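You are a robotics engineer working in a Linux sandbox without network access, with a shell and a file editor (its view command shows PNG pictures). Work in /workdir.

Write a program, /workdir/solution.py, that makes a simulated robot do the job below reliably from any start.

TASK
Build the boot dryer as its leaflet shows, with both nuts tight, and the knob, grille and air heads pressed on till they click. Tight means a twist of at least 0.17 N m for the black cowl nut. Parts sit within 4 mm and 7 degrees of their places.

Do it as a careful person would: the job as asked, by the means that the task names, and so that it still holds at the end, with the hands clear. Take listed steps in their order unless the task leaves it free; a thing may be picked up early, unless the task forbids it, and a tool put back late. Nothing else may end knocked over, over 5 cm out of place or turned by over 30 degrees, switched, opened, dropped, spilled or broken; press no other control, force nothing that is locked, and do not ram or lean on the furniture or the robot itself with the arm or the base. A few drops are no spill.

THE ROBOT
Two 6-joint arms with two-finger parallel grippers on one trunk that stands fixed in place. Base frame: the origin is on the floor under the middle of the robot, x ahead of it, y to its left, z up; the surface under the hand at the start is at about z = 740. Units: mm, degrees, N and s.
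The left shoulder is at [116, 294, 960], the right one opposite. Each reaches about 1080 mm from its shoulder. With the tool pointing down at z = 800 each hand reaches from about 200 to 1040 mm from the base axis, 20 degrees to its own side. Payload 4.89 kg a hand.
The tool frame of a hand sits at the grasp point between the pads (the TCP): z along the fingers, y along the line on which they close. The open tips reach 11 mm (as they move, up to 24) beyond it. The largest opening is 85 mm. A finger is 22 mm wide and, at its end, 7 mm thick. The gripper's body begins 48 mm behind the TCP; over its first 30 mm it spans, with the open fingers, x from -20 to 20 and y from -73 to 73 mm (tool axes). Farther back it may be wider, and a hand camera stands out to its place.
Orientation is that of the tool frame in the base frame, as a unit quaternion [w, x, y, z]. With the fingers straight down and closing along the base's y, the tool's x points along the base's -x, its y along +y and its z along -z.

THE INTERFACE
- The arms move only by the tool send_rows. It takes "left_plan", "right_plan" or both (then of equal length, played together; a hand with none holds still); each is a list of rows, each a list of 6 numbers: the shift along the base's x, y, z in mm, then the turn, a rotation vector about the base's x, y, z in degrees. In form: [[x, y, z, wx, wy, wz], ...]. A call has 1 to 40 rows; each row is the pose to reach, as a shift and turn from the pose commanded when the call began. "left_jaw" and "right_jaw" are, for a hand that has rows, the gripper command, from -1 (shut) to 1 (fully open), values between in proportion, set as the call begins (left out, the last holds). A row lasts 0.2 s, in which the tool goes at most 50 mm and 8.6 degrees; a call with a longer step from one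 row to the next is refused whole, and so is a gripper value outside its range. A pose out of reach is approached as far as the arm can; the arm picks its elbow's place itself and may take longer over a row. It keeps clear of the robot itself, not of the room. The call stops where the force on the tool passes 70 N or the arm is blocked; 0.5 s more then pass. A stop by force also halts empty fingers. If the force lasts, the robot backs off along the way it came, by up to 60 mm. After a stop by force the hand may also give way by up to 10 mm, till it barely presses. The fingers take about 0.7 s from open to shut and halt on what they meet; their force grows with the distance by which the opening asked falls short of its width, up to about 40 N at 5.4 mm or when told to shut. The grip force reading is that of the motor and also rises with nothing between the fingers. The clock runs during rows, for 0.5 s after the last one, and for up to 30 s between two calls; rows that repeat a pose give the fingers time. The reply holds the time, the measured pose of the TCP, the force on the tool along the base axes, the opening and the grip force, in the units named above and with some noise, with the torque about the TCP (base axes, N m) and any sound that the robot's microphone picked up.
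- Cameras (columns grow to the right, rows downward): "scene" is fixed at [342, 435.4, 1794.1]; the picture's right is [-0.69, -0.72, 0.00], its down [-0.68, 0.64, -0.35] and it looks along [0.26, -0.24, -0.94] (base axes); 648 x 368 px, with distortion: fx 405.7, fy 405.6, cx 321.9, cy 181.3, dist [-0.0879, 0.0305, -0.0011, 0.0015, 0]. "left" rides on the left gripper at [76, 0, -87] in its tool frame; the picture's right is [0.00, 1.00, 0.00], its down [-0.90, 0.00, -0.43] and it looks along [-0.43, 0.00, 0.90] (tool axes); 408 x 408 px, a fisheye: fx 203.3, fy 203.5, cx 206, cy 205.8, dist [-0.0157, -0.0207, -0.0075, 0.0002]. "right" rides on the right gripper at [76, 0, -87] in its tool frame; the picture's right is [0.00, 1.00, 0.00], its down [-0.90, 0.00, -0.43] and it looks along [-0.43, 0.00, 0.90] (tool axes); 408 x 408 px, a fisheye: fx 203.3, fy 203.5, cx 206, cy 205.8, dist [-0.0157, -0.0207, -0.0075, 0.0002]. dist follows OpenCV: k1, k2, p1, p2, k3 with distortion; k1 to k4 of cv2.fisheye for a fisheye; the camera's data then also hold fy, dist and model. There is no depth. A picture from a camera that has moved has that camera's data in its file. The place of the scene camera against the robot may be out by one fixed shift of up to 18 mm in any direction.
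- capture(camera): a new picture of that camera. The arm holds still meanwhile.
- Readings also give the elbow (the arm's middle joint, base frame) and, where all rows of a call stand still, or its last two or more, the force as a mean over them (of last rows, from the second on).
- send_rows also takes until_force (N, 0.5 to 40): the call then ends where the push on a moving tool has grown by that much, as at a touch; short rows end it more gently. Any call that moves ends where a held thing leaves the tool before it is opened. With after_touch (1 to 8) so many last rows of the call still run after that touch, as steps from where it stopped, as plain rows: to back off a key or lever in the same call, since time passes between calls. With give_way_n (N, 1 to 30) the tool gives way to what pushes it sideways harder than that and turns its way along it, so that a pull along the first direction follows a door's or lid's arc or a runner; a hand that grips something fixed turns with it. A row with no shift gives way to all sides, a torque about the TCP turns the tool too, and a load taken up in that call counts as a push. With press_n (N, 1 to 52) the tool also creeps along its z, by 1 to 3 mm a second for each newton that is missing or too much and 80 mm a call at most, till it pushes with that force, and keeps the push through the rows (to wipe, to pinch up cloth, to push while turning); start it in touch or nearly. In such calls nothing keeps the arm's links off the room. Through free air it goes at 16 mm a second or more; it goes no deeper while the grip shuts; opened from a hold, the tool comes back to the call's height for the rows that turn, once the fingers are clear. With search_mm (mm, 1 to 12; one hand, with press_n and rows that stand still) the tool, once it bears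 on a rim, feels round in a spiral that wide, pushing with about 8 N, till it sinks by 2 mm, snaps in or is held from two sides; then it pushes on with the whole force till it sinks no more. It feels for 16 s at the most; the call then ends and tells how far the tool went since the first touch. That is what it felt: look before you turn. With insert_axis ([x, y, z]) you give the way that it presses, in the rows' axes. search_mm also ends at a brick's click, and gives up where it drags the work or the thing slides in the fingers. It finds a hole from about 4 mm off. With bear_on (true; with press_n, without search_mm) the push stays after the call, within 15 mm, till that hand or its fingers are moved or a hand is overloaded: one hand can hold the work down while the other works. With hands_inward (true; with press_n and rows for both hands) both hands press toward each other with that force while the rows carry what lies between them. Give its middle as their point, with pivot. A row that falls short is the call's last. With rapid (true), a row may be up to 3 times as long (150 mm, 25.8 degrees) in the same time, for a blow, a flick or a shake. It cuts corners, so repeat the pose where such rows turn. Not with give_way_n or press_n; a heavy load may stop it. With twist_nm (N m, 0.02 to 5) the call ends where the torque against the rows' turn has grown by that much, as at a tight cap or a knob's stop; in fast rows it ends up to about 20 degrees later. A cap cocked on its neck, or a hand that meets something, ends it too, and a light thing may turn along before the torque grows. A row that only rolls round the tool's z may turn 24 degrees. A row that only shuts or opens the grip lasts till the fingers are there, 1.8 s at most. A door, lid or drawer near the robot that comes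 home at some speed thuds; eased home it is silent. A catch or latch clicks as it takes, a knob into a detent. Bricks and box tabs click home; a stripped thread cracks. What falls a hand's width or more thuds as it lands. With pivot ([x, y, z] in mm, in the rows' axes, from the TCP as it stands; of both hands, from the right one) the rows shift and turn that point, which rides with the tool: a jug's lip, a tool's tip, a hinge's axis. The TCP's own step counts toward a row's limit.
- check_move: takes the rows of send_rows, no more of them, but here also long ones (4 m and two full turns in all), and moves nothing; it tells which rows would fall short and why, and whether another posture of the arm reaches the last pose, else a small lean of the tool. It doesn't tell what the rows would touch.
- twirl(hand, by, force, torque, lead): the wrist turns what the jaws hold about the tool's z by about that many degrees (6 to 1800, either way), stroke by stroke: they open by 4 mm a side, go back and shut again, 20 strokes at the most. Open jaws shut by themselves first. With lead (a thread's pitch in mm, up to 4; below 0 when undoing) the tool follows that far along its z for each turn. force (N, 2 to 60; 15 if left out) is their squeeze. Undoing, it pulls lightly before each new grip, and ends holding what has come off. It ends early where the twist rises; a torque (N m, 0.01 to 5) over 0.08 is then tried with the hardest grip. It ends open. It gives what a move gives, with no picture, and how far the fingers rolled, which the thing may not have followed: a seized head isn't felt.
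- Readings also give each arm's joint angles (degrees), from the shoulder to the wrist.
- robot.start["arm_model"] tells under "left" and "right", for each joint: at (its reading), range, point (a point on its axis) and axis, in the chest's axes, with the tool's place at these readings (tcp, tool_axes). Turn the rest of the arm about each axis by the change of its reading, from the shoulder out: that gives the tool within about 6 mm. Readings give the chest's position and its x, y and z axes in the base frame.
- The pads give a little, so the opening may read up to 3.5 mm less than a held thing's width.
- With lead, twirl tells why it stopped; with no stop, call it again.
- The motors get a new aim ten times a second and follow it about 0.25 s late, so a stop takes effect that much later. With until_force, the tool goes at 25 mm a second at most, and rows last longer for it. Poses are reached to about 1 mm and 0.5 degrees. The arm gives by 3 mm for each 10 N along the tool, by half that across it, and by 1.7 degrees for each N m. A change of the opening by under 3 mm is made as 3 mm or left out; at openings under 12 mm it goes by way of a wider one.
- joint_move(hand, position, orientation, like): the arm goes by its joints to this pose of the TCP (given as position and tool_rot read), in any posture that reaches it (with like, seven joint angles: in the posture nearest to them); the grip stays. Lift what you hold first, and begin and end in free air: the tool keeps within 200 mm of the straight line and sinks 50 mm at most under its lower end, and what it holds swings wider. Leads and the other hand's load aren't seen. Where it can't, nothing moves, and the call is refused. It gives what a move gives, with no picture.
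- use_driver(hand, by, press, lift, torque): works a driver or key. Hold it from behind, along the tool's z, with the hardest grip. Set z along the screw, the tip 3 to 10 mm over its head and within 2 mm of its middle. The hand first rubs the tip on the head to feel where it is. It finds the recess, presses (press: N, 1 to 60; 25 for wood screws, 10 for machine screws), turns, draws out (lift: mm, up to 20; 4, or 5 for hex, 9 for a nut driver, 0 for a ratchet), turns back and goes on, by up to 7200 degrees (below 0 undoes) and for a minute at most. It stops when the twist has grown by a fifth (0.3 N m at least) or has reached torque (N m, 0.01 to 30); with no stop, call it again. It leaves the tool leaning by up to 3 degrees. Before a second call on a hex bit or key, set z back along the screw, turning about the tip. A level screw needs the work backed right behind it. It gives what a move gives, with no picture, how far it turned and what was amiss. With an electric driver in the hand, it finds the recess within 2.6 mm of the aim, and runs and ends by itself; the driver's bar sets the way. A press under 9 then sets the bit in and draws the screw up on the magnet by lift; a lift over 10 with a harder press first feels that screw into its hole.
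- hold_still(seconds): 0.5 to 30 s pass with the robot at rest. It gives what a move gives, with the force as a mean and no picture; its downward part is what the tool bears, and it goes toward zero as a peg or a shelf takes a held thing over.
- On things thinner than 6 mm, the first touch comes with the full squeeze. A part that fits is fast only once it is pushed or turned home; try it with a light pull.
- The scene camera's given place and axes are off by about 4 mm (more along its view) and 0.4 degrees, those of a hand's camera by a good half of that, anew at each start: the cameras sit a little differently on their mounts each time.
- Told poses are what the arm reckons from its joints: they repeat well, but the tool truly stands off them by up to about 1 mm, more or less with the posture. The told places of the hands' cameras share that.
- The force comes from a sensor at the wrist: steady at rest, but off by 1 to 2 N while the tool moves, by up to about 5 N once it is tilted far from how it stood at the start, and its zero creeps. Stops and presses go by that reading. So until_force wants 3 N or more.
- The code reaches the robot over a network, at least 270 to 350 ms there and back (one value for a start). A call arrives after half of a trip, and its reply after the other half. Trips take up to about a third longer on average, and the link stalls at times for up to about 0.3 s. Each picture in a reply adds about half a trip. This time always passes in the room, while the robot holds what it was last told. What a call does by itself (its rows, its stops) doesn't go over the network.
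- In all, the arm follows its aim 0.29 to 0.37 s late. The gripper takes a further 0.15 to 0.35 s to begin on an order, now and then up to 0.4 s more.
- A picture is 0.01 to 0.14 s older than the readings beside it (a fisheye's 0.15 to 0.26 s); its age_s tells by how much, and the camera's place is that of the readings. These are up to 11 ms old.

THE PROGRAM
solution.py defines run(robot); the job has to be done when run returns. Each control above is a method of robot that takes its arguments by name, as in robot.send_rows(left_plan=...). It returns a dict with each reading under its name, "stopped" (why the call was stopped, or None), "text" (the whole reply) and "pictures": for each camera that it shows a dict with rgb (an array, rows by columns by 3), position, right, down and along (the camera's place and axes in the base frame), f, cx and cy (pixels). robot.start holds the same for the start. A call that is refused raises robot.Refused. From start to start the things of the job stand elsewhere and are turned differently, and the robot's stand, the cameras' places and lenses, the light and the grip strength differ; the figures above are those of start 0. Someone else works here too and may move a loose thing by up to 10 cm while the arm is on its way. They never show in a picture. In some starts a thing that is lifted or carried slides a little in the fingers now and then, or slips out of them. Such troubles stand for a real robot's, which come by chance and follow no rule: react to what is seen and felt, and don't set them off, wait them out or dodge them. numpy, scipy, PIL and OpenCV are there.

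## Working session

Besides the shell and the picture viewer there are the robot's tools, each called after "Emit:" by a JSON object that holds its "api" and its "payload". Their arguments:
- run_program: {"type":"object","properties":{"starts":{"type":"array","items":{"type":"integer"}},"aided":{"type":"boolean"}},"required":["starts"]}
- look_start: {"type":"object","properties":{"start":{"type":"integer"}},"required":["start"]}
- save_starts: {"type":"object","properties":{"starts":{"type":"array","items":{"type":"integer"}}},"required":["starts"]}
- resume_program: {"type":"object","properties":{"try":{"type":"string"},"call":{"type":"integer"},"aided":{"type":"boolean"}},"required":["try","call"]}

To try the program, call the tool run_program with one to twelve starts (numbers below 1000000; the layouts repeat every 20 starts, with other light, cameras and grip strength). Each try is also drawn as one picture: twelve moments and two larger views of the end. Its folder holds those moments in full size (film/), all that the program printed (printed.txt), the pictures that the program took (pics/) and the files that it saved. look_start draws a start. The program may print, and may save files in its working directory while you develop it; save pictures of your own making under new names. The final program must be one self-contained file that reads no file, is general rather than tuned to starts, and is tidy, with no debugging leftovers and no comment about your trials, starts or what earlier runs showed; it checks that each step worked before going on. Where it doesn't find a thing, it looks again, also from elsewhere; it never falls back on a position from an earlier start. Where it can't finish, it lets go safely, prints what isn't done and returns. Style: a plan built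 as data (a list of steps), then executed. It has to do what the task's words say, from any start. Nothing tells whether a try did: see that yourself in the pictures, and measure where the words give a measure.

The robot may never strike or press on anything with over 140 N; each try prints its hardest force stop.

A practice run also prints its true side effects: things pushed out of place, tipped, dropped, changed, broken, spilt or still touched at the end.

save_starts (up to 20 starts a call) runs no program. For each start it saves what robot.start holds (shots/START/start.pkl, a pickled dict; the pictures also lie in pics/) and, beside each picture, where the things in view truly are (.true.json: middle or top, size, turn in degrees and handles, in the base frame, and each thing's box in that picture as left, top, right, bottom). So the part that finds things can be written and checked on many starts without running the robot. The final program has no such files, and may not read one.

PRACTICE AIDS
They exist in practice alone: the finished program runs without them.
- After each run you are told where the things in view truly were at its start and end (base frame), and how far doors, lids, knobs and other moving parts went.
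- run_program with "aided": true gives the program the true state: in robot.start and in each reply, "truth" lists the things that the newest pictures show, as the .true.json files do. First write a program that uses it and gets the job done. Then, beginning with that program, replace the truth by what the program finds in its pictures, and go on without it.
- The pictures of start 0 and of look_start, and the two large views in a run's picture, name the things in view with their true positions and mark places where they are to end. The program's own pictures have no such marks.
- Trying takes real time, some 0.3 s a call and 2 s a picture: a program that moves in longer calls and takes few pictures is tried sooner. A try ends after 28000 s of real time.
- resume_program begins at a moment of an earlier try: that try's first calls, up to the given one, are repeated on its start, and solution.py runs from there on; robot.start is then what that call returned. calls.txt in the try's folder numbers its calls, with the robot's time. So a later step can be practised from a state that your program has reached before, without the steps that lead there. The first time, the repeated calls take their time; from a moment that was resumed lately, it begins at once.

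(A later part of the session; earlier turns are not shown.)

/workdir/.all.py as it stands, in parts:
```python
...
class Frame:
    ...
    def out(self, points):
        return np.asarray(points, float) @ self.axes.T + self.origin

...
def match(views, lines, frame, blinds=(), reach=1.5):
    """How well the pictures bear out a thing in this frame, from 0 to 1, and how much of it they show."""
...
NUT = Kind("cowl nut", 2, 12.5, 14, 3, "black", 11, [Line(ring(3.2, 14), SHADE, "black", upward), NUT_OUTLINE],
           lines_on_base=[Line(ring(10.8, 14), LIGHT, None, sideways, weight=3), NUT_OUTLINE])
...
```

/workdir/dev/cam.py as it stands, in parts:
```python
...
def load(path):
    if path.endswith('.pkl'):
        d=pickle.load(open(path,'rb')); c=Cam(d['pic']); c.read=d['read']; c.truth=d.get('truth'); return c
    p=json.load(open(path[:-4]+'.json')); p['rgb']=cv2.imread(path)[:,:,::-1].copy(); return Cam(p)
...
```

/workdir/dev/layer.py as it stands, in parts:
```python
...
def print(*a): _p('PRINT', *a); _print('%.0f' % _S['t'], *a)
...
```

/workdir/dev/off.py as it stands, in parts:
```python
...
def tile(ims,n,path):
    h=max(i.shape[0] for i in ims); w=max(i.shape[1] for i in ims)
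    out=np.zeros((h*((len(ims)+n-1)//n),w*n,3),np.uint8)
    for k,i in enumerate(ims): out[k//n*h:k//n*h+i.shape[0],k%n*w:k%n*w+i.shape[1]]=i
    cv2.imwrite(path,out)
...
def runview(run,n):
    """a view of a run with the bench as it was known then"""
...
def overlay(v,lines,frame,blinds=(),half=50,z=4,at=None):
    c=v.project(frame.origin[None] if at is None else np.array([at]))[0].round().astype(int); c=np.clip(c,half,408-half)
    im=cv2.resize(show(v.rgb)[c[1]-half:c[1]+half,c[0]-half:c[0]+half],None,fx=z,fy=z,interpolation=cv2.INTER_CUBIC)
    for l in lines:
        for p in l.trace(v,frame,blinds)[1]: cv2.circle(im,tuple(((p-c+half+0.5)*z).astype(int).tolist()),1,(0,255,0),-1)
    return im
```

Emit:
{"api": "run_program", "payload": {"starts": [101,103,111,112,113,114,115,116,117,118,119,100], "aided": true}}

```text
start 101: the program ran to its end; ended at 1058 s after 424 calls; force stops 0; side effects: none; picture: runs/015_start101/film.png
truly, at the start (base frame, mm): fan wheel middle [455.0, 28.0, 747.0], turned -11.0 degrees; fan cowl middle [524.0, 84.0, 757.0], turned -91.0 degrees; dust filter middle [539.0, 295.0, 748.0], turned -68.0 degrees; cedar cartridge middle [880.0, 426.0, 761.0], turned -121.0 degrees; long air tube middle [723.0, 467.0, 810.0], turned 29.0 degrees; cedar cartridge middle [776.0, -120.0, 761.0], turned 78.0 degrees; long air tube middle [686.0, -81.0, 810.0], turned -170.0 degrees; cedar cartridge middle [566.0, 410.0, 761.0], turned 50.0 degrees; short air tube middle [724.0, 354.0, 785.0], turned -18.0 degrees; cedar cartridge middle [835.0, -90.0, 761.0], turned -147.0 degrees; short air tube middle [640.0, -154.0, 785.0], turned 55.0 degrees; fan grille middle [544.0, -91.0, 749.0], turned -149.0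 degrees; heat knob middle [457.0, 107.0, 749.0], turned -170.0 degrees; black cowl nut middle [471.0, 475.0, 747.0], turned 140.0 degrees; black cowl nut middle [579.0, -195.0, 747.0], turned 128.0 degrees; air head middle [507.0, 412.0, 762.0], turned -55.0 degrees
truly, at the end (base frame, mm): fan cowl middle [633.0, 185.0, 812.0], turned -90.0 degrees; dust filter middle [632.0, 185.0, 826.0], turned -66.0 degrees; long air tube middle [717.0, 261.0, 871.0], turned 28.0 degrees; long air tube middle [718.0, 187.0, 871.0], turned -170.0 degrees; short air tube middle [718.0, 39.0, 846.0], turned -18.0 degrees; short air tube middle [718.0, 113.0, 846.0], turned 54.0 degrees; fan grille middle [633.0, 185.0, 830.0], turned -141.0 degrees; heat knob middle [633.0, 38.0, 806.0], turned -173.0 degrees; black cowl nut middle [633.0, 251.0, 808.0], turned 110.0 degrees; black cowl nut middle [633.0, 119.0, 808.0], turned 103.0 degrees; air head middle [718.0, 39.0, 899.0], turned -55.0 degrees; air head middle [718.0, 187.0, 949.0], turned -120.0 degrees; air head middle [717.0, 261.0, 949.0], turned -120.0 degrees; air head middle [718.0, 113.0, 899.0], turned -90.0 degrees; brass thumb nut middle [469.0, -434.0, 747.0], turned 90.0 degrees; heel riser middle [551.0, -434.0, 746.0], turned -90.0 degrees

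start 103: the program ran to its end; ended at 1092 s after 411 calls; force stops 0; side effects: none; picture: runs/015_start103/film.png
truly, at the start (base frame, mm): fan wheel middle [322.0, 313.0, 747.0], turned 33.0 degrees; fan cowl middle [247.0, 514.0, 757.0], turned -91.0 degrees; dust filter middle [297.0, 647.0, 748.0], turned 31.0 degrees; cedar cartridge middle [322.0, 476.0, 761.0], turned -54.0 degrees; long air tube middle [593.0, 324.0, 810.0], turned 105.0 degrees; cedar cartridge middle [296.0, 42.0, 761.0], turned -21.0 degrees; long air tube middle [355.0, 73.0, 810.0], turned 13.0 degrees; cedar cartridge middle [595.0, 625.0, 761.0], turned 146.0 degrees; short air tube middle [618.0, 671.0, 785.0], turned 88.0 degrees; cedar cartridge middle [487.0, -14.0, 761.0], turned -8.0 degrees; short air tube middle [670.0, 64.0, 785.0], turned 89.0 degrees; fan grille middle [456.0, 53.0, 749.0], turned -96.0 degrees; heat knob middle [394.0, 578.0, 749.0], turned -124.0 degrees; black cowl nut middle [310.0, 381.0, 747.0], turned -50.0 degrees; black cowl nut middle [374.0, -57.0, 747.0], turned -36.0 degrees; air head middle [490.0, 624.0, 762.0], turned 56.0 degrees
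truly, at the end (base frame, mm): fan cowl middle [432.0, 335.0, 812.0], turned -90.0 degrees; dust filter middle [433.0, 335.0, 826.0], turned 34.0 degrees; long air tube middle [517.0, 411.0, 871.0], turned 105.0 degrees; long air tube middle [517.0, 337.0, 871.0], turned 12.0 degrees; short air tube middle [517.0, 262.0, 846.0], turned 88.0 degrees; short air tube middle [517.0, 188.0, 846.0], turned 89.0 degrees; fan grille middle [432.0, 335.0, 830.0], turned -96.0 degrees; heat knob middle [432.0, 188.0, 806.0], turned -124.0 degrees; black cowl nut middle [432.0, 401.0, 808.0], turned -72.0 degrees; black cowl nut middle [432.0, 269.0, 808.0], turned -69.0 degrees; air head middle [516.0, 188.0, 899.0], turned 56.0 degrees; air head middle [517.0, 262.0, 899.0], turned -18.0 degrees; air head middle [517.0, 411.0, 949.0], turned -97.0 degrees; air head middle [517.0, 337.0, 949.0], turned 68.0 degrees; heel riser middle [351.0, -656.0, 746.0], turned -90.0 degrees; right inner toe half middle [498.0, -658.0, 753.0], turned -90.0 degrees

start 111: the program ran to its end; ended at 1038 s after 401 calls; force stops 0; side effects: none; picture: runs/015_start111/film.png
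truly, at the start (base frame, mm): fan wheel middle [371.0, -146.0, 747.0], turned 115.0 degrees; fan cowl middle [430.0, 190.0, 757.0], turned -83.0 degrees; dust filter middle [415.0, 52.0, 748.0], turned 51.0 degrees; cedar cartridge middle [347.0, 392.0, 761.0], turned -70.0 degrees; long air tube middle [519.0, 462.0, 810.0], turned 147.0 degrees; cedar cartridge middle [348.0, 69.0, 761.0], turned -164.0 degrees; long air tube middle [488.0, -85.0, 810.0], turned 145.0 degrees; cedar cartridge middle [450.0, 405.0, 761.0], turned -61.0 degrees; short air tube middle [633.0, 453.0, 785.0], turned -137.0 degrees; cedar cartridge middle [707.0, 206.0, 761.0], turned -130.0 degrees; short air tube middle [451.0, -18.0, 785.0], turned 78.0 degrees; fan grille middle [659.0, -21.0, 749.0], turned -3.0 degrees; heat knob middle [395.0, 349.0, 749.0], turned -16.0 degrees; black cowl nut middle [662.0, 395.0, 747.0], turned -38.0 degrees; black cowl nut middle [526.0, -142.0, 747.0], turned -138.0 degrees; air head middle [696.0, 524.0, 762.0], turned -165.0 degrees
truly, at the end (base frame, mm): fan cowl middle [533.0, 235.0, 812.0], turned -90.0 degrees; dust filter middle [533.0, 235.0, 826.0], turned 53.0 degrees; long air tube middle [617.0, 237.0, 871.0], turned 147.0 degrees; long air tube middle [618.0, 311.0, 871.0], turned 145.0 degrees; short air tube middle [617.0, 89.0, 846.0], turned -137.0 degrees; short air tube middle [617.0, 164.0, 846.0], turned 77.0 degrees; fan grille middle [533.0, 235.0, 830.0], turned -2.0 degrees; heat knob middle [532.0, 89.0, 806.0], turned -12.0 degrees; black cowl nut middle [532.0, 170.0, 808.0], turned -64.0 degrees; black cowl nut middle [532.0, 302.0, 808.0], turned -167.0 degrees; air head middle [618.0, 311.0, 949.0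], turned -164.0 degrees; air head middle [617.0, 164.0, 899.0], turned 34.0 degrees; air head middle [617.0, 89.0, 899.0], turned 79.0 degrees; air head middle [617.0, 237.0, 949.0], turned 152.0 degrees; heel riser middle [451.0, -756.0, 746.0], turned -90.0 degrees; brass thumb nut middle [369.0, -384.0, 747.0], turned 90.0 degrees

start 112: the program ran to its end; ended at 1067 s after 421 calls; force stops 0; side effects: none; picture: runs/015_start112/film.png
truly, at the start (base frame, mm): fan wheel middle [400.0, -67.0, 747.0], turned -148.0 degrees; fan cowl middle [360.0, 148.0, 757.0], turned -143.0 degrees; dust filter middle [360.0, 294.0, 748.0], turned -7.0 degrees; cedar cartridge middle [488.0, 517.0, 761.0], turned -19.0 degrees; long air tube middle [592.0, 368.0, 810.0], turned 137.0 degrees; cedar cartridge middle [697.0, 126.0, 761.0], turned 0.0 degrees; long air tube middle [539.0, -70.0, 810.0], turned -169.0 degrees; cedar cartridge middle [440.0, 336.0, 761.0], turned 14.0 degrees; short air tube middle [370.0, 362.0, 785.0], turned 52.0 degrees; cedar cartridge middle [619.0, -167.0, 761.0], turned -153.0 degrees; short air tube middle [614.0, -99.0, 785.0], turned -73.0 degrees; fan grille middle [374.0, -159.0, 749.0], turned 114.0 degrees; heat knob middle [649.0, 453.0, 749.0], turned 39.0 degrees; black cowl nut middle [642.0, 379.0, 747.0], turned -85.0 degrees; black cowl nut middle [478.0, -133.0, 747.0], turned 73.0 degrees; air head middle [527.0, 368.0, 762.0], turned 35.0 degrees
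truly, at the end (base frame, mm): fan cowl middle [533.0, 185.0, 812.0], turned -90.0 degrees; dust filter middle [532.0, 186.0, 826.0], turned -8.0 degrees; long air tube middle [618.0, 261.0, 871.0], turned 137.0 degrees; long air tube middle [617.0, 187.0, 871.0], turned -169.0 degrees; short air tube middle [617.0, 40.0, 846.0], turned 52.0 degrees; short air tube middle [617.0, 113.0, 846.0], turned -73.0 degrees; fan grille middle [533.0, 185.0, 830.0], turned 116.0 degrees; heat knob middle [533.0, 38.0, 806.0], turned 52.0 degrees; black cowl nut middle [533.0, 251.0, 808.0], turned -126.0 degrees; black cowl nut middle [533.0, 119.0, 808.0], turned 48.0 degrees; air head middle [618.0, 261.0, 949.0], turned 36.0 degrees; air head middle [617.0, 187.0, 949.0], turned -56.0 degrees; air head middle [617.0, 40.0, 899.0], turned -35.0 degrees; air head middle [617.0, 113.0, 899.0], turned -13.0 degrees; brass thumb nut middle [369.0, -434.0, 747.0], turned 90.0 degrees; heel riser middle [451.0, -434.0, 746.0], turned -90.0 degrees
74 trouble: the fingers did not close on the heat knob

start 113: the program ran to its end; ended at 394 s after 145 calls; force stops 0; side effects: cowl nut is still touched; picture: runs/015_start113/film.png
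truly, at the start (base frame, mm): fan wheel middle [512.0, -58.0, 747.0], turned -140.0 degrees; fan cowl middle [368.0, 135.0, 757.0], turned -89.0 degrees; dust filter middle [369.0, 286.0, 748.0], turned 20.0 degrees; cedar cartridge middle [324.0, 382.0, 761.0], turned 34.0 degrees; long air tube middle [439.0, 437.0, 810.0], turned 57.0 degrees; cedar cartridge middle [293.0, 81.0, 761.0], turned -35.0 degrees; long air tube middle [605.0, -114.0, 810.0], turned 55.0 degrees; cedar cartridge middle [292.0, 488.0, 761.0], turned 112.0 degrees; short air tube middle [696.0, 452.0, 785.0], turned -173.0 degrees; cedar cartridge middle [296.0, 36.0, 761.0], turned 164.0 degrees; short air tube middle [446.0, -19.0, 785.0], turned -90.0 degrees; fan grille middle [421.0, -149.0, 749.0], turned 12.0 degrees; heat knob middle [420.0, 546.0, 749.0], turned 52.0 degrees; black cowl nut middle [540.0, 597.0, 747.0], turned -159.0 degrees; black cowl nut middle [502.0, 21.0, 747.0], turned -143.0 degrees; air head middle [314.0, 538.0, 762.0], turned -3.0 degrees
truly, at the end (base frame, mm): fan wheel middle [484.0, 235.0, 804.0], turned -139.0 degrees; fan cowl middle [484.0, 235.0, 812.0], turned -90.0 degrees; dust filter middle [369.0, 286.0, 748.0], turned 20.0 degrees; cedar cartridge middle [324.0, 382.0, 761.0], turned 34.0 degrees; long air tube middle [439.0, 437.0, 810.0], turned 57.0 degrees; cedar cartridge middle [293.0, 81.0, 761.0], turned -35.0 degrees; long air tube middle [605.0, -114.0, 810.0], turned 55.0 degrees; cedar cartridge middle [292.0, 488.0, 761.0], turned 112.0 degrees; short air tube middle [696.0, 452.0, 785.0], turned -173.0 degrees; cedar cartridge middle [296.0, 36.0, 761.0], turned 164.0 degrees; short air tube middle [446.0, -19.0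, 785.0], turned -90.0 degrees; fan grille middle [421.0, -149.0, 749.0], turned 12.0 degrees; heat knob middle [483.0, 88.0, 806.0], turned 52.0 degrees; black cowl nut middle [484.0, 300.0, 934.0], turned -159.0 degrees; black cowl nut middle [483.0, 169.0, 808.0], turned -168.0 degrees; air head middle [314.0, 538.0, 762.0], turned -3.0 degrees
375 trouble: the cowl nut is not seen in the hand
380 trouble: the cowl nut is not seen in the hand
386 trouble: the cowl nut is not seen in the hand
392 trouble: the cowl nut is not seen in the hand

start 114: the program ran to its end; ended at 1009 s after 387 calls; force stops 0; side effects: none; picture: runs/015_start114/film.png
truly, at the start (base frame, mm): fan wheel middle [784.0, -37.0, 747.0], turned 34.0 degrees; fan cowl middle [401.0, 216.0, 757.0], turned -113.0 degrees; dust filter middle [437.0, 392.0, 748.0], turned -102.0 degrees; cedar cartridge middle [359.0, 480.0, 761.0], turned 156.0 degrees; long air tube middle [428.0, 530.0, 810.0], turned 180.0 degrees; cedar cartridge middle [701.0, -49.0, 761.0], turned -56.0 degrees; long air tube middle [517.0, -62.0, 810.0], turned 177.0 degrees; cedar cartridge middle [679.0, 482.0, 761.0], turned -98.0 degrees; short air tube middle [442.0, 455.0, 785.0], turned -162.0 degrees; cedar cartridge middle [623.0, -127.0, 761.0], turned 100.0 degrees; short air tube middle [445.0, -156.0, 785.0], turned -48.0 degrees; fan grille middle [403.0, 83.0, 749.0], turned -167.0 degrees; heat knob middle [501.0, 483.0, 749.0], turned -92.0 degrees; black cowl nut middle [568.0, 566.0, 747.0], turned 169.0 degrees; black cowl nut middle [445.0, -15.0, 747.0], turned -109.0 degrees; air head middle [349.0, 376.0, 762.0], turned -31.0 degrees
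truly, at the end (base frame, mm): fan cowl middle [534.0, 235.0, 812.0], turned -90.0 degrees; dust filter middle [533.0, 236.0, 826.0], turned -100.0 degrees; long air tube middle [619.0, 311.0, 871.0], turned 180.0 degrees; long air tube middle [618.0, 238.0, 871.0], turned 177.0 degrees; short air tube middle [618.0, 90.0, 846.0], turned -162.0 degrees; short air tube middle [618.0, 164.0, 846.0], turned -48.0 degrees; fan grille middle [534.0, 235.0, 830.0], turned -167.0 degrees; heat knob middle [533.0, 89.0, 806.0], turned -93.0 degrees; black cowl nut middle [534.0, 302.0, 808.0], turned 143.0 degrees; black cowl nut middle [533.0, 170.0, 808.0], turned -133.0 degrees; air head middle [618.0, 238.0, 949.0], turned -31.0 degrees; air head middle [618.0, 90.0, 899.0], turned 132.0 degrees; air head middle [619.0, 311.0, 949.0], turned -93.0 degrees; air head middle [618.0, 164.0, 899.0], turned 142.0 degrees; heel riser middle [451.0, -756.0, 746.0], turned -90.0 degrees; brass thumb nut middle [369.0, -384.0, 747.0], turned 90.0 degrees
368 trouble: the cowl nut is not seen in the hand

start 115: the program ran to its end; ended at 1059 s after 415 calls; force stops 0; side effects: none; picture: runs/015_start115/film.png
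truly, at the start (base frame, mm): fan wheel middle [563.0, -73.0, 747.0], turned 137.0 degrees; fan cowl middle [472.0, 290.0, 757.0], turned -56.0 degrees; dust filter middle [531.0, 508.0, 748.0], turned 176.0 degrees; cedar cartridge middle [435.0, 476.0, 761.0], turned -76.0 degrees; long air tube middle [625.0, 569.0, 810.0], turned 107.0 degrees; cedar cartridge middle [696.0, -96.0, 761.0], turned 74.0 degrees; long air tube middle [588.0, 34.0, 810.0], turned 95.0 degrees; cedar cartridge middle [599.0, 485.0, 761.0], turned 111.0 degrees; short air tube middle [851.0, 457.0, 785.0], turned -153.0 degrees; cedar cartridge middle [543.0, 112.0, 761.0], turned -133.0 degrees; short air tube middle [537.0, 6.0, 785.0], turned 107.0 degrees; fan grille middle [461.0, 46.0, 749.0], turned 17.0 degrees; heat knob middle [525.0, 417.0, 749.0], turned 31.0 degrees; black cowl nut middle [542.0, 590.0, 747.0], turned -7.0 degrees; black cowl nut middle [807.0, -99.0, 747.0], turned -61.0 degrees; air head middle [712.0, 447.0, 762.0], turned 47.0 degrees
truly, at the end (base frame, mm): fan cowl middle [634.0, 286.0, 812.0], turned -90.0 degrees; dust filter middle [633.0, 286.0, 826.0], turned 176.0 degrees; long air tube middle [718.0, 361.0, 871.0], turned 107.0 degrees; long air tube middle [718.0, 287.0, 871.0], turned 95.0 degrees; short air tube middle [718.0, 214.0, 846.0], turned -153.0 degrees; short air tube middle [718.0, 140.0, 846.0], turned 107.0 degrees; fan grille middle [634.0, 286.0, 830.0], turned 17.0 degrees; heat knob middle [633.0, 138.0, 806.0], turned 32.0 degrees; black cowl nut middle [633.0, 351.0, 808.0], turned -34.0 degrees; black cowl nut middle [633.0, 219.0, 808.0], turned -92.0 degrees; air head middle [718.0, 361.0, 949.0], turned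 47.0 degrees; air head middle [718.0, 140.0, 899.0], turned -75.0 degrees; air head middle [718.0, 287.0, 949.0], turned -83.0 degrees; air head middle [718.0, 214.0, 899.0], turned 128.0 degrees; heel riser middle [551.0, -706.0, 746.0], turned -90.0 degrees; heel block middle [551.0, -795.0, 757.0], turned -90.0 degrees
142 trouble: the fan cowl did not go on

start 116: the program ran to its end; ended at 1052 s after 399 calls; force stops 0; side effects: none; picture: runs/015_start116/film.png
truly, at the start (base frame, mm): fan wheel middle [393.0, 12.0, 747.0], turned 165.0 degrees; fan cowl middle [369.0, 184.0, 757.0], turned 127.0 degrees; dust filter middle [432.0, 352.0, 748.0], turned -24.0 degrees; cedar cartridge middle [727.0, 575.0, 761.0], turned -173.0 degrees; long air tube middle [581.0, 394.0, 810.0], turned -157.0 degrees; cedar cartridge middle [514.0, -95.0, 761.0], turned -84.0 degrees; long air tube middle [647.0, -100.0, 810.0], turned 15.0 degrees; cedar cartridge middle [464.0, 440.0, 761.0], turned -11.0 degrees; short air tube middle [433.0, 498.0, 785.0], turned 15.0 degrees; cedar cartridge middle [452.0, -86.0, 761.0], turned -70.0 degrees; short air tube middle [573.0, -122.0, 785.0], turned -33.0 degrees; fan grille middle [497.0, -18.0, 749.0], turned 15.0 degrees; heat knob middle [358.0, 545.0, 749.0], turned -17.0 degrees; black cowl nut middle [511.0, 475.0, 747.0], turned -26.0 degrees; black cowl nut middle [399.0, -45.0, 747.0], turned -21.0 degrees; air head middle [485.0, 564.0, 762.0], turned 144.0 degrees
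truly, at the end (base frame, mm): fan cowl middle [533.0, 235.0, 812.0], turned 90.0 degrees; dust filter middle [533.0, 235.0, 826.0], turned -22.0 degrees; long air tube middle [618.0, 311.0, 871.0], turned -156.0 degrees; long air tube middle [617.0, 238.0, 871.0], turned 15.0 degrees; short air tube middle [619.0, 90.0, 846.0], turned 15.0 degrees; short air tube middle [618.0, 163.0, 846.0], turned -33.0 degrees; fan grille middle [533.0, 235.0, 830.0], turned 15.0 degrees; heat knob middle [533.0, 88.0, 806.0], turned -18.0 degrees; black cowl nut middle [533.0, 301.0, 808.0], turned -53.0 degrees; black cowl nut middle [533.0, 169.0, 808.0], turned -50.0 degrees; air head middle [618.0, 311.0, 949.0], turned 144.0 degrees; air head middle [618.0, 90.0, 899.0], turned 38.0 degrees; air head middle [618.0, 163.0, 899.0], turned -177.0 degrees; air head middle [617.0, 238.0, 949.0], turned 38.0 degrees; heel riser middle [451.0, -756.0, 746.0], turned -90.0 degrees; brass thumb nut middle [369.0, -384.0, 747.0], turned 90.0 degrees

start 117: the program ran to its end; ended at 1081 s after 511 calls; force stops 0; side effects: none; picture: runs/015_start117/film.png
truly, at the start (base frame, mm): fan wheel middle [583.0, -62.0, 747.0], turned -89.0 degrees; fan cowl middle [531.0, 227.0, 757.0], turned -88.0 degrees; dust filter middle [733.0, 364.0, 748.0], turned 91.0 degrees; cedar cartridge middle [444.0, 297.0, 761.0], turned 128.0 degrees; long air tube middle [457.0, 236.0, 810.0], turned -79.0 degrees; cedar cartridge middle [449.0, -21.0, 761.0], turned -120.0 degrees; long air tube middle [868.0, -109.0, 810.0], turned -124.0 degrees; cedar cartridge middle [709.0, 442.0, 761.0], turned 1.0 degrees; short air tube middle [509.0, 359.0, 785.0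], turned 38.0 degrees; cedar cartridge middle [612.0, -118.0, 761.0], turned 144.0 degrees; short air tube middle [471.0, -198.0, 785.0], turned -33.0 degrees; fan grille middle [514.0, 13.0, 749.0], turned 92.0 degrees; heat knob middle [620.0, 371.0, 749.0], turned 21.0 degrees; black cowl nut middle [579.0, 476.0, 747.0], turned -116.0 degrees; black cowl nut middle [710.0, -40.0, 747.0], turned 114.0 degrees; air head middle [455.0, 464.0, 762.0], turned 17.0 degrees
truly, at the end (base frame, mm): fan cowl middle [634.0, 185.0, 812.0], turned -90.0 degrees; dust filter middle [634.0, 185.0, 826.0], turned 93.0 degrees; cedar cartridge middle [718.0, 113.0, 816.0], turned 128.0 degrees; long air tube middle [457.0, 236.0, 810.0], turned -79.0 degrees; cedar cartridge middle [719.0, 39.0, 816.0], turned -120.0 degrees; long air tube middle [868.0, -109.0, 810.0], turned -124.0 degrees; cedar cartridge middle [718.0, 188.0, 816.0], turned 0.0 degrees; short air tube middle [509.0, 359.0, 785.0], turned 38.0 degrees; cedar cartridge middle [604.0, -127.0, 750.0], turned 145.0 degrees; short air tube middle [471.0, -198.0, 785.0], turned -33.0 degrees; fan grille middle [634.0, 185.0, 830.0], turned 92.0 degrees; heat knob middle [633.0, 38.0, 806.0], turned 20.0 degrees; black cowl nut middle [633.0, 251.0, 808.0], turned -142.0 degrees; black cowl nut middle [633.0, 119.0, 808.0], turned 85.0 degrees; air head middle [455.0, 464.0, 762.0], turned 17.0 degrees; air head middle [500.0, 91.0, 762.0], turned -91.0 degrees
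666 trouble: the cedar cartridge slipped out of the fingers
806 trouble: no cedar cartridge is in sight
881 trouble: no cedar cartridge is in sight
956 trouble: no cedar cartridge is in sight
1042 trouble: no cedar cartridge is in sight

start 118: the program ran to its end; ended at 909 s after 322 calls; force stops 0; side effects: air tube is still touched; picture: runs/015_start118/film.png
truly, at the start (base frame, mm): fan wheel middle [443.0, 74.0, 747.0], turned 98.0 degrees; fan cowl middle [532.0, 138.0, 757.0], turned -83.0 degrees; dust filter middle [447.0, 259.0, 748.0], turned 114.0 degrees; cedar cartridge middle [526.0, 302.0, 761.0], turned -175.0 degrees; long air tube middle [532.0, 543.0, 810.0], turned 98.0 degrees; cedar cartridge middle [512.0, 251.0, 761.0], turned -42.0 degrees; long air tube middle [657.0, -82.0, 810.0], turned 153.0 degrees; cedar cartridge middle [785.0, 378.0, 761.0], turned -6.0 degrees; short air tube middle [788.0, 500.0, 785.0], turned -41.0 degrees; cedar cartridge middle [791.0, 15.0, 761.0], turned 95.0 degrees; short air tube middle [757.0, -46.0, 785.0], turned 51.0 degrees; fan grille middle [567.0, -68.0, 749.0], turned -9.0 degrees; heat knob middle [598.0, 536.0, 749.0], turned 13.0 degrees; black cowl nut middle [687.0, 583.0, 747.0], turned 62.0 degrees; black cowl nut middle [804.0, 158.0, 747.0], turned 105.0 degrees; air head middle [521.0, 447.0, 762.0], turned 79.0 degrees
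truly, at the end (base frame, mm): fan cowl middle [633.0, 286.0, 812.0], turned -89.0 degrees; dust filter middle [633.0, 286.0, 826.0], turned 116.0 degrees; long air tube middle [532.0, 543.0, 810.0], turned 98.0 degrees; cedar cartridge middle [719.0, 215.0, 816.0], turned -41.0 degrees; long air tube middle [657.0, -82.0, 810.0], turned 153.0 degrees; cedar cartridge middle [718.0, 289.0, 816.0], turned -5.0 degrees; short air tube middle [719.0, 141.0, 846.0], turned -41.0 degrees; cedar cartridge middle [717.0, 363.0, 816.0], turned 95.0 degrees; short air tube middle [718.0, 223.0, 903.0], turned 45.0 degrees; fan grille middle [633.0, 286.0, 830.0], turned -10.0 degrees; heat knob middle [635.0, 139.0, 806.0], turned 16.0 degrees; black cowl nut middle [633.0, 352.0, 808.0], turned 41.0 degrees; black cowl nut middle [634.0, 220.0, 808.0], turned 75.0 degrees; air head middle [521.0, 447.0, 762.0], turned 79.0 degrees; air head middle [464.0, -15.0, 762.0], turned 33.0 degrees; air head middle [526.0, 385.0, 762.0], turned -167.0 degrees
822 trouble: the short air tube did not go on
853 trouble: the short air tube did not go on
876 trouble: the short air tube did not go on
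907 trouble: the short air tube did not go on

start 119: the program ran to its end; ended at 1074 s after 441 calls; force stops 0; side effects: none; picture: runs/015_start119/film.png
truly, at the start (base frame, mm): fan wheel middle [703.0, -34.0, 747.0], turned 129.0 degrees; fan cowl middle [470.0, -103.0, 757.0], turned -4.0 degrees; dust filter middle [536.0, 360.0, 748.0], turned 24.0 degrees; cedar cartridge middle [682.0, 389.0, 761.0], turned 79.0 degrees; long air tube middle [703.0, 463.0, 810.0], turned 19.0 degrees; cedar cartridge middle [604.0, -168.0, 761.0], turned -164.0 degrees; long air tube middle [788.0, 228.0, 810.0], turned -58.0 degrees; cedar cartridge middle [482.0, 284.0, 761.0], turned 36.0 degrees; short air tube middle [685.0, 542.0, 785.0], turned -175.0 degrees; cedar cartridge middle [753.0, -127.0, 761.0], turned 30.0 degrees; short air tube middle [545.0, 152.0, 785.0], turned -88.0 degrees; fan grille middle [508.0, 51.0, 749.0], turned 142.0 degrees; heat knob middle [470.0, 568.0, 749.0], turned 48.0 degrees; black cowl nut middle [510.0, 230.0, 747.0], turned 93.0 degrees; black cowl nut middle [805.0, -63.0, 747.0], turned 68.0 degrees; air head middle [763.0, 496.0, 762.0], turned -12.0 degrees
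truly, at the end (base frame, mm): fan cowl middle [633.0, 236.0, 812.0], turned -90.0 degrees; dust filter middle [633.0, 236.0, 826.0], turned 25.0 degrees; long air tube middle [704.0, 461.0, 810.0], turned 18.0 degrees; cedar cartridge middle [717.0, 237.0, 816.0], turned -163.0 degrees; long air tube middle [788.0, 228.0, 810.0], turned -58.0 degrees; cedar cartridge middle [717.0, 163.0, 816.0], turned 36.0 degrees; short air tube middle [609.0, 586.0, 755.0], turned -141.0 degrees; cedar cartridge middle [717.0, 312.0, 816.0], turned 30.0 degrees; short air tube middle [717.0, 89.0, 846.0], turned -89.0 degrees; fan grille middle [633.0, 236.0, 830.0], turned 140.0 degrees; heat knob middle [632.0, 88.0, 806.0], turned 47.0 degrees; black cowl nut middle [632.0, 169.0, 808.0], turned 67.0 degrees; black cowl nut middle [632.0, 301.0, 808.0], turned 43.0 degrees; air head middle [763.0, 496.0, 762.0], turned -12.0 degrees; air head middle [587.0, -112.0, 762.0], turned 6.0 degrees; air head middle [539.0, 490.0, 762.0], turned -67.0 degrees
814 trouble: the short air tube slipped out of the fingers
901 trouble: no short air tube is in sight
986 trouble: no short air tube is in sight
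1070 trouble: no short air tube is in sight
1073 Traceback (most recent call last):
  File "solution.py", line 1383, in run
    builder.install(step)
    ~~~~~~~~~~~~~~~^^^^^^
  File "solution.py", line 1437, in g
    r = f(s, *a, **k)
  File "solution.py", line 1338, in install
    self.fetch(step)
    ~~~~~~~~~~^^^^^^
  File "solution.py", line 1243, in fetch
    raise Trouble(f"no {step.kind.name} is in sight")
<run_path>.Trouble: no short air tube is in sight

During handling of the above exception, another exception occurred:

Traceback (most recent call last):
  File "solution.py", line 1468, in run
    try: _run(_Robot(robot))
         ~~~~^^^^^^^^^^^^^^^
  File "solution.py", line 1387, in run
    builder.recover(step)
    ~~~~~~~~~~~~~~~^^^^^^
  File "solution.py", line 1357, in recover
    self.search()
    ~~~~~~~~~~~^^
  File "solution.py", line 1437, in g
    r = f(s, *a, **k)
  File "solution.py", line 1115, in search
    self.travel(arm, [p], 85)
    ~~~~~~~~~~~^^^^^^^^^^^^^^
  File "solution.py", line 1172, in travel
    raise Trouble("there is no free way")
<run_path>.Trouble: there is no free way

start 100: the program ran to its end; ended at 976 s after 336 calls; force stops 0; side effects: air tube is still touched; picture: runs/015_start100/film.png
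truly, at the start (base frame, mm): fan wheel middle [469.0, 29.0, 747.0], turned -73.0 degrees; fan cowl middle [539.0, 391.0, 757.0], turned 4.0 degrees; dust filter middle [817.0, 467.0, 748.0], turned 79.0 degrees; cedar cartridge middle [499.0, 510.0, 761.0], turned 33.0 degrees; long air tube middle [746.0, 476.0, 810.0], turned -175.0 degrees; cedar cartridge middle [851.0, -211.0, 761.0], turned -33.0 degrees; long air tube middle [506.0, -123.0, 810.0], turned -129.0 degrees; cedar cartridge middle [912.0, 379.0, 761.0], turned 115.0 degrees; short air tube middle [769.0, 351.0, 785.0], turned 112.0 degrees; cedar cartridge middle [730.0, -111.0, 761.0], turned -101.0 degrees; short air tube middle [654.0, -64.0, 785.0], turned 167.0 degrees; fan grille middle [430.0, -93.0, 749.0], turned -112.0 degrees; heat knob middle [504.0, 249.0, 749.0], turned 53.0 degrees; black cowl nut middle [486.0, 117.0, 747.0], turned 89.0 degrees; black cowl nut middle [734.0, -46.0, 747.0], turned 54.0 degrees; air head middle [515.0, 182.0, 762.0], turned -162.0 degrees
truly, at the end (base frame, mm): fan cowl middle [633.0, 185.0, 812.0], turned 90.0 degrees; dust filter middle [633.0, 185.0, 826.0], turned 80.0 degrees; cedar cartridge middle [718.0, 187.0, 816.0], turned 34.0 degrees; long air tube middle [746.0, 476.0, 810.0], turned -175.0 degrees; cedar cartridge middle [718.0, 261.0, 816.0], turned -28.0 degrees; long air tube middle [506.0, -123.0, 810.0], turned -129.0 degrees; short air tube middle [718.0, 39.0, 846.0], turned 113.0 degrees; cedar cartridge middle [718.0, 113.0, 816.0], turned -101.0 degrees; short air tube middle [720.0, 116.0, 903.0], turned 179.0 degrees; fan grille middle [633.0, 185.0, 830.0], turned -108.0 degrees; heat knob middle [633.0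, 38.0, 806.0], turned 53.0 degrees; black cowl nut middle [633.0, 251.0, 808.0], turned 66.0 degrees; black cowl nut middle [633.0, 119.0, 808.0], turned 29.0 degrees; air head middle [515.0, 182.0, 762.0], turned -162.0 degrees; air head middle [553.0, -51.0, 762.0], turned 149.0 degrees; air head middle [662.0, 354.0, 762.0], turned -159.0 degrees
130 trouble: the fan cowl slipped out of the fingers
618 trouble: the hand met something on its way down to the fan grille
879 trouble: the short air tube did not go on
911 trouble: the short air tube did not go on
943 trouble: the short air tube did not go on
974 trouble: the short air tube did not go on
```

```bash
cd /workdir && f(){ echo "== $1"; grep -B$3 -A$4 -m1 "$2" runs/015_start$1/log.txt | cut -c1-200 | sed 's/stopped in row/row/; s/(left hand)//'; }; f 118 "PRINT" 16 22; f 100 "did not go on" 14 1; f 100 "slipped" 4 4; f 100 "met something" 4 10; f 112 PRINT 6 8; f 115 PRINT 12 8; f 117 PRINT 4 1; f 119 PRINT 4 1
```

```text
== 118
   764 #272   locate v58 [-0.5  0.1  0. ] tilt 0.0 m 0.94/0.71
   772 #275      until_f=6 z 886.4 F [1.2, 0.2, 0.9] Mz -0.01 gap 29.1 | row 19 : touch | None 
   772 #275     lower err [-0.  -0.2] -> [0.4 0.6 6.3]
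   776 #278   locate v59 [ 0.2 -0.1  0. ] tilt 0.0 m 0.94/0.75
   776 #278   inspect v59 short air tube score 0.92 h 1.5 true [ 0.1 -0.  -0. ] t0
   776 #278 STEP 12 short air tube
   786 #284      until_f=5 z 824.5 F [0.2, 0.3, 0.2] Mz -0.01 gap 42.4 | None | None 
   786 #284     lower err [0.2 0.4] -> [-0.  -0.2 -0.6]
   788 #285   pick True short air tube [757.3 -46.3 740. ] tilt 0 hand [757.3 -46.5 824.8  -0.3  -0.3   0. ] gap 29.6 true [-0.3 -0.7  0. ] t0
   794 #289   load v62 pinch [ 1.   0.  -3.2] turn [-0.1 -1.2 -0. ] m 0.72/0.67 true [-0.2  0.  -3.4] t1
   794 #289   locate v62 [0.1 0.2 0. ] tilt 0.0 m 0.93/0.72
   802 #292      until_f=6 z 886.0 F [0.5, 0.1, 1.3] Mz 0.0 gap 29.6 | row 19 : touch | None 
   802 #292     lower err [-0.6  0.6] -> [ 0.5 -0.6  7.4]
   804 #293      until_f=12 z 886.0 F [0.0, -0.1, 0.4] Mz -0.01 gap 29.6 | row 6 : touch | None 
   804 #293     lower err [ 0.5 -0.6] -> [ 0.4 -0.5  8.4]
   822 #294      press_n=8 search_=4 insert_=[0, 0, -1] z 885.6 F [-2.5, -9.6, 8.6] Mz 0.0 gap 29.1 | None | None {'the left tool went since the first touch': [-1.1, 4.4, -0.3]}
   822 #294 PRINT trouble: the short air tube did not go on
   823 #295 STEP 12 short air tube
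   825 #298   load v63 pinch [ 0.8  0.1 -1.8] turn [ 0.1 -2.4 -0. ] m 0.74/0.65 true [ 0.3  0.1 -4.2] t1
   825 #298   locate v63 [-0.  -0.1  0. ] tilt 0.0 m 0.94/0.75
   834 #301      until_f=6 z 885.3 F [1.4, -0.3, 1.2] Mz -0.01 gap 29.1 | row 18 : touch | None 
   834 #301     lower err [-0.  -0.3] -> [ 0.6 -0.   8.6]
   836 #302      until_f=12 z 885.3 F [1.5, -0.1, 0.5] Mz 0.0 gap 29.1 | row 6 : touch | None 
   836 #302     lower err [ 0.6 -0. ] -> [0.8 0.1 9.6]
   853 #303      press_n=8 search_=4 insert_=[0, 0, -1] z 885.2 F [-5.3, -13.5, 8.7] Mz 0.03 gap 28.8 | None | None {'the left tool went since the first touch': [0.1, 3.4, -0.3]}
   853 #303 PRINT trouble: the short air tube did not go on
   855 #304 STEP 12 short air tube
   857 #307   load v64 pinch [ 0.9  0.1 -0.9] turn [ 0.1 -1.6  0. ] m 0.75/0.63 true [ 0.9 -0.  -4.6] t1
   857 #307   locate v64 [0.3 1.  0. ] tilt 0.0 m 0.93/0.74
   866 #310      until_f=6 z 884.8 F [-0.3, 0.6, 1.1] Mz -0.01 gap 28.8 | row 18 : touch | None 
   866 #310     lower err [ 0.1 -0.3] -> [0.8 0.1 9.2]
   868 #311      until_f=12 z 884.9 F [1.1, 1.3, 1.1] Mz -0.02 gap 28.8 | row 6 : touch | None 
   868 #311     lower err [0.8 0.1] -> [ 0.6  0.9 10.3]
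   876 #312      press_n=8 search_=4 insert_=[0, 0, -1] z 884.9 F [-0.2, 0.6, 0.9] Mz -0.02 gap 28.8 | row 2 : it sank and bears again, or is held from two sides | None {'the lef
   876 #312 PRINT trouble: the short air tube did not go on
   877 #313 STEP 12 short air tube
   879 #316   load v65 pinch [ 0.9 -0.2 -0.6] turn [ 0.1 -2.2  0. ] m 0.73/0.63 true [ 0.7  0.3 -5.4] t1
   879 #316   locate v65 [0.3 0.1 0. ] tilt 0.0 m 0.93/0.72
   888 #319      until_f=6 z 884.6 F [-0.3, 0.9, 0.8] Mz 0.01 gap 28.8 | row 17 : touch | None 
== 100
   830 #290     lower err [ 0.7 -0.4] -> [0.3 0.3 5.6]
   834 #293   locate v63 [ 0.1 -0.1  0. ] tilt 0.0 m 0.94/0.75
   834 #293   inspect v63 short air tube score 0.93 h 1.0 true [-0.9  0.1  0.2] t0
   834 #293 STEP 12 short air tube
   844 #299      until_f=5 z 824.9 F [0.0, -0.5, 0.1] Mz 0.01 gap 42.5 | None | None 
   844 #299     lower err [-0.  -0.5] -> [-0.2 -0.5 -0.2]
   846 #300   pick True short air tube [656.  -64.3 740. ] tilt 0 hand [655.8 -64.8 825.2 -15.2  -0.4  -0.1] gap 30.1 true [-2.  -0.7  0. ] t0
   851 #303   load v66 pinch [ 1.1  0.1 -2.9] turn [-0.  -0.8 -0. ] m 0.74/0.67 true [-0.7 -0.4 -2.6] t0
   851 #303   locate v66 [-0.3  0.   0. ] tilt 0.0 m 0.97/0.74
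   860 #306      until_f=6 z 886.4 F [0.7, 0.5, 0.7] Mz 0.03 gap 30.1 | row 19 : touch | None 
   860 #306     lower err [-0.6  0.5] -> [0.8 0.4 7.3]
   862 #307      until_f=12 z 886.5 F [1.0, 0.4, 0.3] Mz 0.0 gap 30.1 | row 6 : touch | None 
   862 #307     lower err [0.8 0.4] -> [ 0.8 -0.1  8.4]
   879 #308      press_n=8 search_=4 insert_=[0, 0, -1] z 886.2 F [-0.6, -6.7, 8.6] Mz 0.03 gap 30.1 | None | None {'the left tool went since the first touch': [-1.6, 2.5, -0.2]}
   879 #308 PRINT trouble: the short air tube did not go on
   881 #309 STEP 12 short air tube
== 100
   125 #73      until_f=5 z 771.9 F [0.4, -0.5, 0.5] Mz 0.03 gap 69.7 | None | None 
   125 #73     lower err [-0.1 -0. ] -> [ 0.2 -0.   0.3]
   127 #74   pick True fan cowl [540.2 391.  740. ] tilt 0 hand [540.4 391.  772.2   3.7   0.1   0. ] gap 57.6 true [-1.2 -0.   0. ] t0
   130 #76       z 898.6 F [-0.1, -0.2, -0.3] Mz 0.02 gap 12.4 | row 8 : the held thing left the tool | thud 
   130 #76 PRINT trouble: the fan cowl slipped out of the fingers
   133 #78   search ['fan cowl']
   137 #82   FOUND v19 fan cowl [521.9 434.1 740. ] tilt 0 true [ 0.1 -0.1  0. ] t0
   137 #82   searched []
   137 #82 STEP 2 fan cowl
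== 100
   606 #175   inspect v36 dust filter score 0.64 h 1.0 true [-0.9  0.7  0.2] t0
   606 #175 STEP 6 fan grille
   618 #182      until_f=5 z 773.2 F [-0.9, -0.4, 2.9] Mz 0.0 gap 70.7 | row 13 : touch | None 
   618 #182     lower err [0.1 0.3] -> [0.2 0.3 9.6]
   618 #182 PRINT trouble: the hand met something on its way down to the fan grille
   620 #183   search []
   626 #187   GONE v39 fan grille [431.2 -93.9 740. ] true [29.8 45.9  0. ] t0
   626 #187   FOUND v39 fan grille [461.3 -48.2 740. ] tilt 0 true [-0.3  0.2  0. ] t0
   626 #187   searched []
   626 #187 STEP 6 fan grille
   637 #193      until_f=5 z 763.8 F [-0.2, -0.6, 0.1] Mz 0.02 gap 70.4 | None | None 
   637 #193     lower err [-0.6 -0.3] -> [ 0.5 -0.4  0.2]
   640 #194   pick True fan grille [462.1 -47.5 740. ] tilt 0 hand [462.7 -47.9 763.7   0.2   0.2  -0.2] gap 56.9 true [-1.1 -0.5  1. ] t0
   644 #197   load v42 pinch [ 0.2  0.1 -2.4] turn [-0.   1.1  0. ] m 0.86/0.97 true [-1.1 -0.6 -1.7] t0
   644 #197   locate v42 [-0.3  0.7  0. ] tilt 0.0 m 0.94/0.62
== 112
    59 #37   FOUND v11 long air tube [591.6 369.2 740. ] tilt 0 true [ 0.4 -1.2  0. ] t0
    59 #37   FOUND v11 air head [526.1 369.4 740. ] tilt 0 true [ 0.9 -1.4  0. ] t0
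    59 #37   searched []
    59 #37   pick False heat knob [648.3 453.9 740. ] tilt 0 hand [ 654.2  370.8 1009.7   -0.1   -0.1  -20.4] gap 85.1 true [ 0.7 -0.9  0. ] t0
    72 #43      until_f=5 z 770.0 F [-0.1, 0.1, 0.4] Mz 0.0 gap 40.3 | None | None 
    72 #43     lower err [-2.4 -0. ] -> [ 0.6 -0.4 -0.3]
    74 #44 PRINT trouble: the fingers did not close on the heat knob
    76 #45   search []
    81 #49   GONE v14 heat knob [649.1 453.5 740. ] true [ 72.9 -57.5   0. ] t0
    81 #49   FOUND v14 heat knob [721.3 396.5 740. ] tilt 0 true [ 0.7 -0.5  0. ] t0
    81 #49   searched []
    81 #49 STEP 0 heat knob
    93 #55      until_f=5 z 768.1 F [-0.6, -0.4, 0.3] Mz 0.03 gap 40.3 | None | None 
    93 #55     lower err [-0.5 -1.7] -> [ 0.2  0.5 -0.1]
    95 #56   pick True heat knob [722.  397.3 740. ] tilt 0 hand [722.3 397.8 768.3   0.1   0.1   0. ] gap 27.7 true [ 0.  -0.3  0. ] t0
== 115
   108 #64   inspect v16 fan wheel score 0.95 h 1.8 true [1.1 0.3 0.3] t0
   108 #64 STEP 2 fan cowl
   120 #71      until_f=5 z 771.2 F [0.2, 0.2, 0.7] Mz -0.01 gap 70.0 | None | None 
   120 #71     lower err [ 0.7 -0.3] -> [-0.   0.2 -0.4]
   123 #72   pick True fan cowl [470.1 290.4 740. ] tilt 0 hand [470.1 290.6 771.6 123.8   0.1  -0.1] gap 57.6 true [ 0.9 -1.4  0. ] t0
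   127 #75   load v19 pinch [ 0.3  0.8 -1.1] turn [-0.  -0.6 -0.5] m 0.68/0.53 true [ 0.7 -0.6 -0.3] t1
   127 #75   locate v19 [0.1 0.7 0. ] tilt 0.0 m 0.96/0.54
   132 #78      until_f=6 z 846.2 F [0.4, 0.2, 1.4] Mz 0.0 gap 57.6 | row 6 : touch | None 
   132 #78     lower err [-0.2  0.1] -> [-0.2  0.2 25. ]
   135 #79      until_f=12 z 846.1 F [0.2, -0.1, 1.7] Mz 0.0 gap 57.6 | row 6 : touch | None 
   135 #79     lower err [-0.2  0.2] -> [-0.2  0.2 25.9]
   142 #80      press_n=8 search_=4 insert_=[0, 0, -1] z 841.3 F [-0.3, 0.1, 2.3] Mz -0.02 gap 57.6 | row 2 : it sank and bears again, or is held from two sides | None {'the left
   142 #80 PRINT trouble: the fan cowl did not go on
   144 #81 STEP 2 fan cowl
   146 #84   load v20 pinch [ 0.8  0.3 -0.4] turn [-0.   3.8  5.3] m 0.89/0.54 true [ 0.8 -0.4 -0.6] t4
   146 #84   locate v20 [ 0.2 -0.   0. ] tilt 0.0 m 0.96/0.53
   154 #87      until_f=6 z 825.6 F [0.3, -0.2, 1.4] Mz 0.0 gap 57.6 | row 14 : touch | None 
   154 #87     lower err [-0.2  0.2] -> [-0.1 -0.1  4.7]
   157 #90   locate v21 [0.  0.1 0. ] tilt 0.0 m 0.96/0.66
   157 #90   inspect v21 fan cowl score 0.93 h 0.5 true [ 0.8 -0.5  0.3] t0
   157 #90 STEP 3 cowl nut
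== 117
   662 #216      until_f=5 z 795.5 F [0.5, -0.5, 0.4] Mz 0.0 gap 32.4 | None | None 
   662 #216     lower err [-0.3  0.5] -> [-0.6 -0.6 -0.2]
   663 #217   pick True cedar cartridge [ 613.4 -118.4  740. ] tilt 0 hand [ 612.9 -119.   795.6  -29.8    0.1   -0. ] gap 20.0 true [-1.4  0.4  0. ] t0
   666 #219       z 928.3 F [0.4, -0.2, 0.1] Mz -0.01 gap 0.0 | row 8 : the held thing left the tool | thud 
   666 #219 PRINT trouble: the cedar cartridge slipped out of the fingers
   668 #220   search ['cedar cartridge']
== 119
   809 #272      until_f=5 z 827.5 F [-0.1, -0.1, 0.5] Mz -0.04 gap 42.0 | None | None 
   809 #272     lower err [-0.3 -1.2] -> [0.2 0.7 0.4]
   811 #273   pick True short air tube [684.8 543.2 740. ] tilt 0 hand [685.  539.9 827.8  90.1  15.3  -0.2] gap 29.6 true [ 0.2 -1.2  0. ] t0
   814 #275       z 993.9 F [-0.1, 0.1, 0.1] Mz -0.05 gap 0.0 | row 9 : the held thing left the tool | thud, thud 
   814 #275 PRINT trouble: the short air tube slipped out of the fingers
   816 #276   search ['short air tube']
```

```bash
cd /workdir && grep -E "load v|PRINT|pick" runs/015_start113/log.txt | tail -8 | cut -c1-150; grep -B3 -A3 "not seen in the hand" runs/015_start114/log.txt | cut -c1-150; ls runs/015_start113/v0*.pkl | tail -5; cat > dev/t31.py <<'E'
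from off import *
ims=[]
for run,n in (('015_start118',62),('015_start118',58),('015_start100',66),('015_start115',19),('015_start113',int(sys.argv[1])),('015_start114',int(sys.argv[2]))):
    v=runview(run,n); a=v.arm; k=a.load.kind; f=v.tool@a.load.frame
    print(run,n,k.name,[np.round(match([v],[l],f),2).tolist() for l in k.lines]); ims.append(overlay(v,k.lines,f,(),110 if k is not NUT else 55,2 if k is not NUT else 4,at=v.tool.out([0,0,0 if k is not NUT else 22])))
tile(ims,3,'/workdir/pics/m.png')
E
```

```text
   140 #85   load v22 pinch [-0.5  0.1 -0.9] turn [-0.   0.6  0.1] m 0.68/0.54 true [ 0.5  0.7 -1.3] t0
   164 #99   pick True cowl nut [502.2  20.7 740. ] tilt 0 hand [501.6  20.4 766.8 -90.   -0.3   0.3] gap 25.0 
   167 #102   load v26 pinch [-0.1  0.2 -1.2] turn [0.  0.1 0. ] m 0.91/0.79 
   367 #126   pick True cowl nut [540.1 596.3 740. ] tilt 0 hand [541.8 588.5 768.  -75.2  29.2   7.5] gap 25.0 
   375 #130 PRINT trouble: the cowl nut is not seen in the hand
   380 #134 PRINT trouble: the cowl nut is not seen in the hand
   386 #139 PRINT trouble: the cowl nut is not seen in the hand
   392 #144 PRINT trouble: the cowl nut is not seen in the hand
   360 #115      until_f=5 z 768.6 F [-1.7, 1.0, 0.0] Mz -0.05 gap 37.3 | None | None 
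   360 #115     lower err [0.4 0. ] -> [ 0.3  0.1 -0.3]
   362 #116   pick True cowl nut [569.2 566.5 740. ] tilt 0 hand [572.4 561.5 768.5 -60.2  19.6  11.2] gap 24.5 
   368 #120 PRINT trouble: the cowl nut is not seen in the hand
   370 #121 STEP 4 cowl nut
   372 #124   load v28 pinch [-0.4  0.1 -1.1] turn [-0.  -0.1  0. ] m 0.42/0.79 
   372 #124   locate v28 [-0.3  0.3  0. ] tilt 0.0 m 0.93/0.30
runs/015_start113/v029.pkl
runs/015_start113/v030.pkl
runs/015_start113/v031.pkl
runs/015_start113/v032.pkl
runs/015_start113/v033.pkl
```

```bash
cd /workdir/dev && OMP_NUM_THREADS=1 python t31.py 30 28
```

```text
015_start118 62 short air tube [[0.48, 1.0], [0.95, 0.35], [0.78, 0.61]]
015_start118 58 short air tube [[0.61, 1.0], [0.84, 0.35], [0.64, 0.59]]
015_start100 66 short air tube [[0.39, 1.0], [0.95, 0.38], [0.83, 0.64]]
015_start115 19 fan cowl [[0.42, 0.6], [0.09, 0.35], [0.53, 1.0]]
015_start113 30 cowl nut [[0.0, 1.0], [0.95, 0.65]]
015_start114 28 cowl nut [[0.04, 1.0], [0.32, 0.58]]
```

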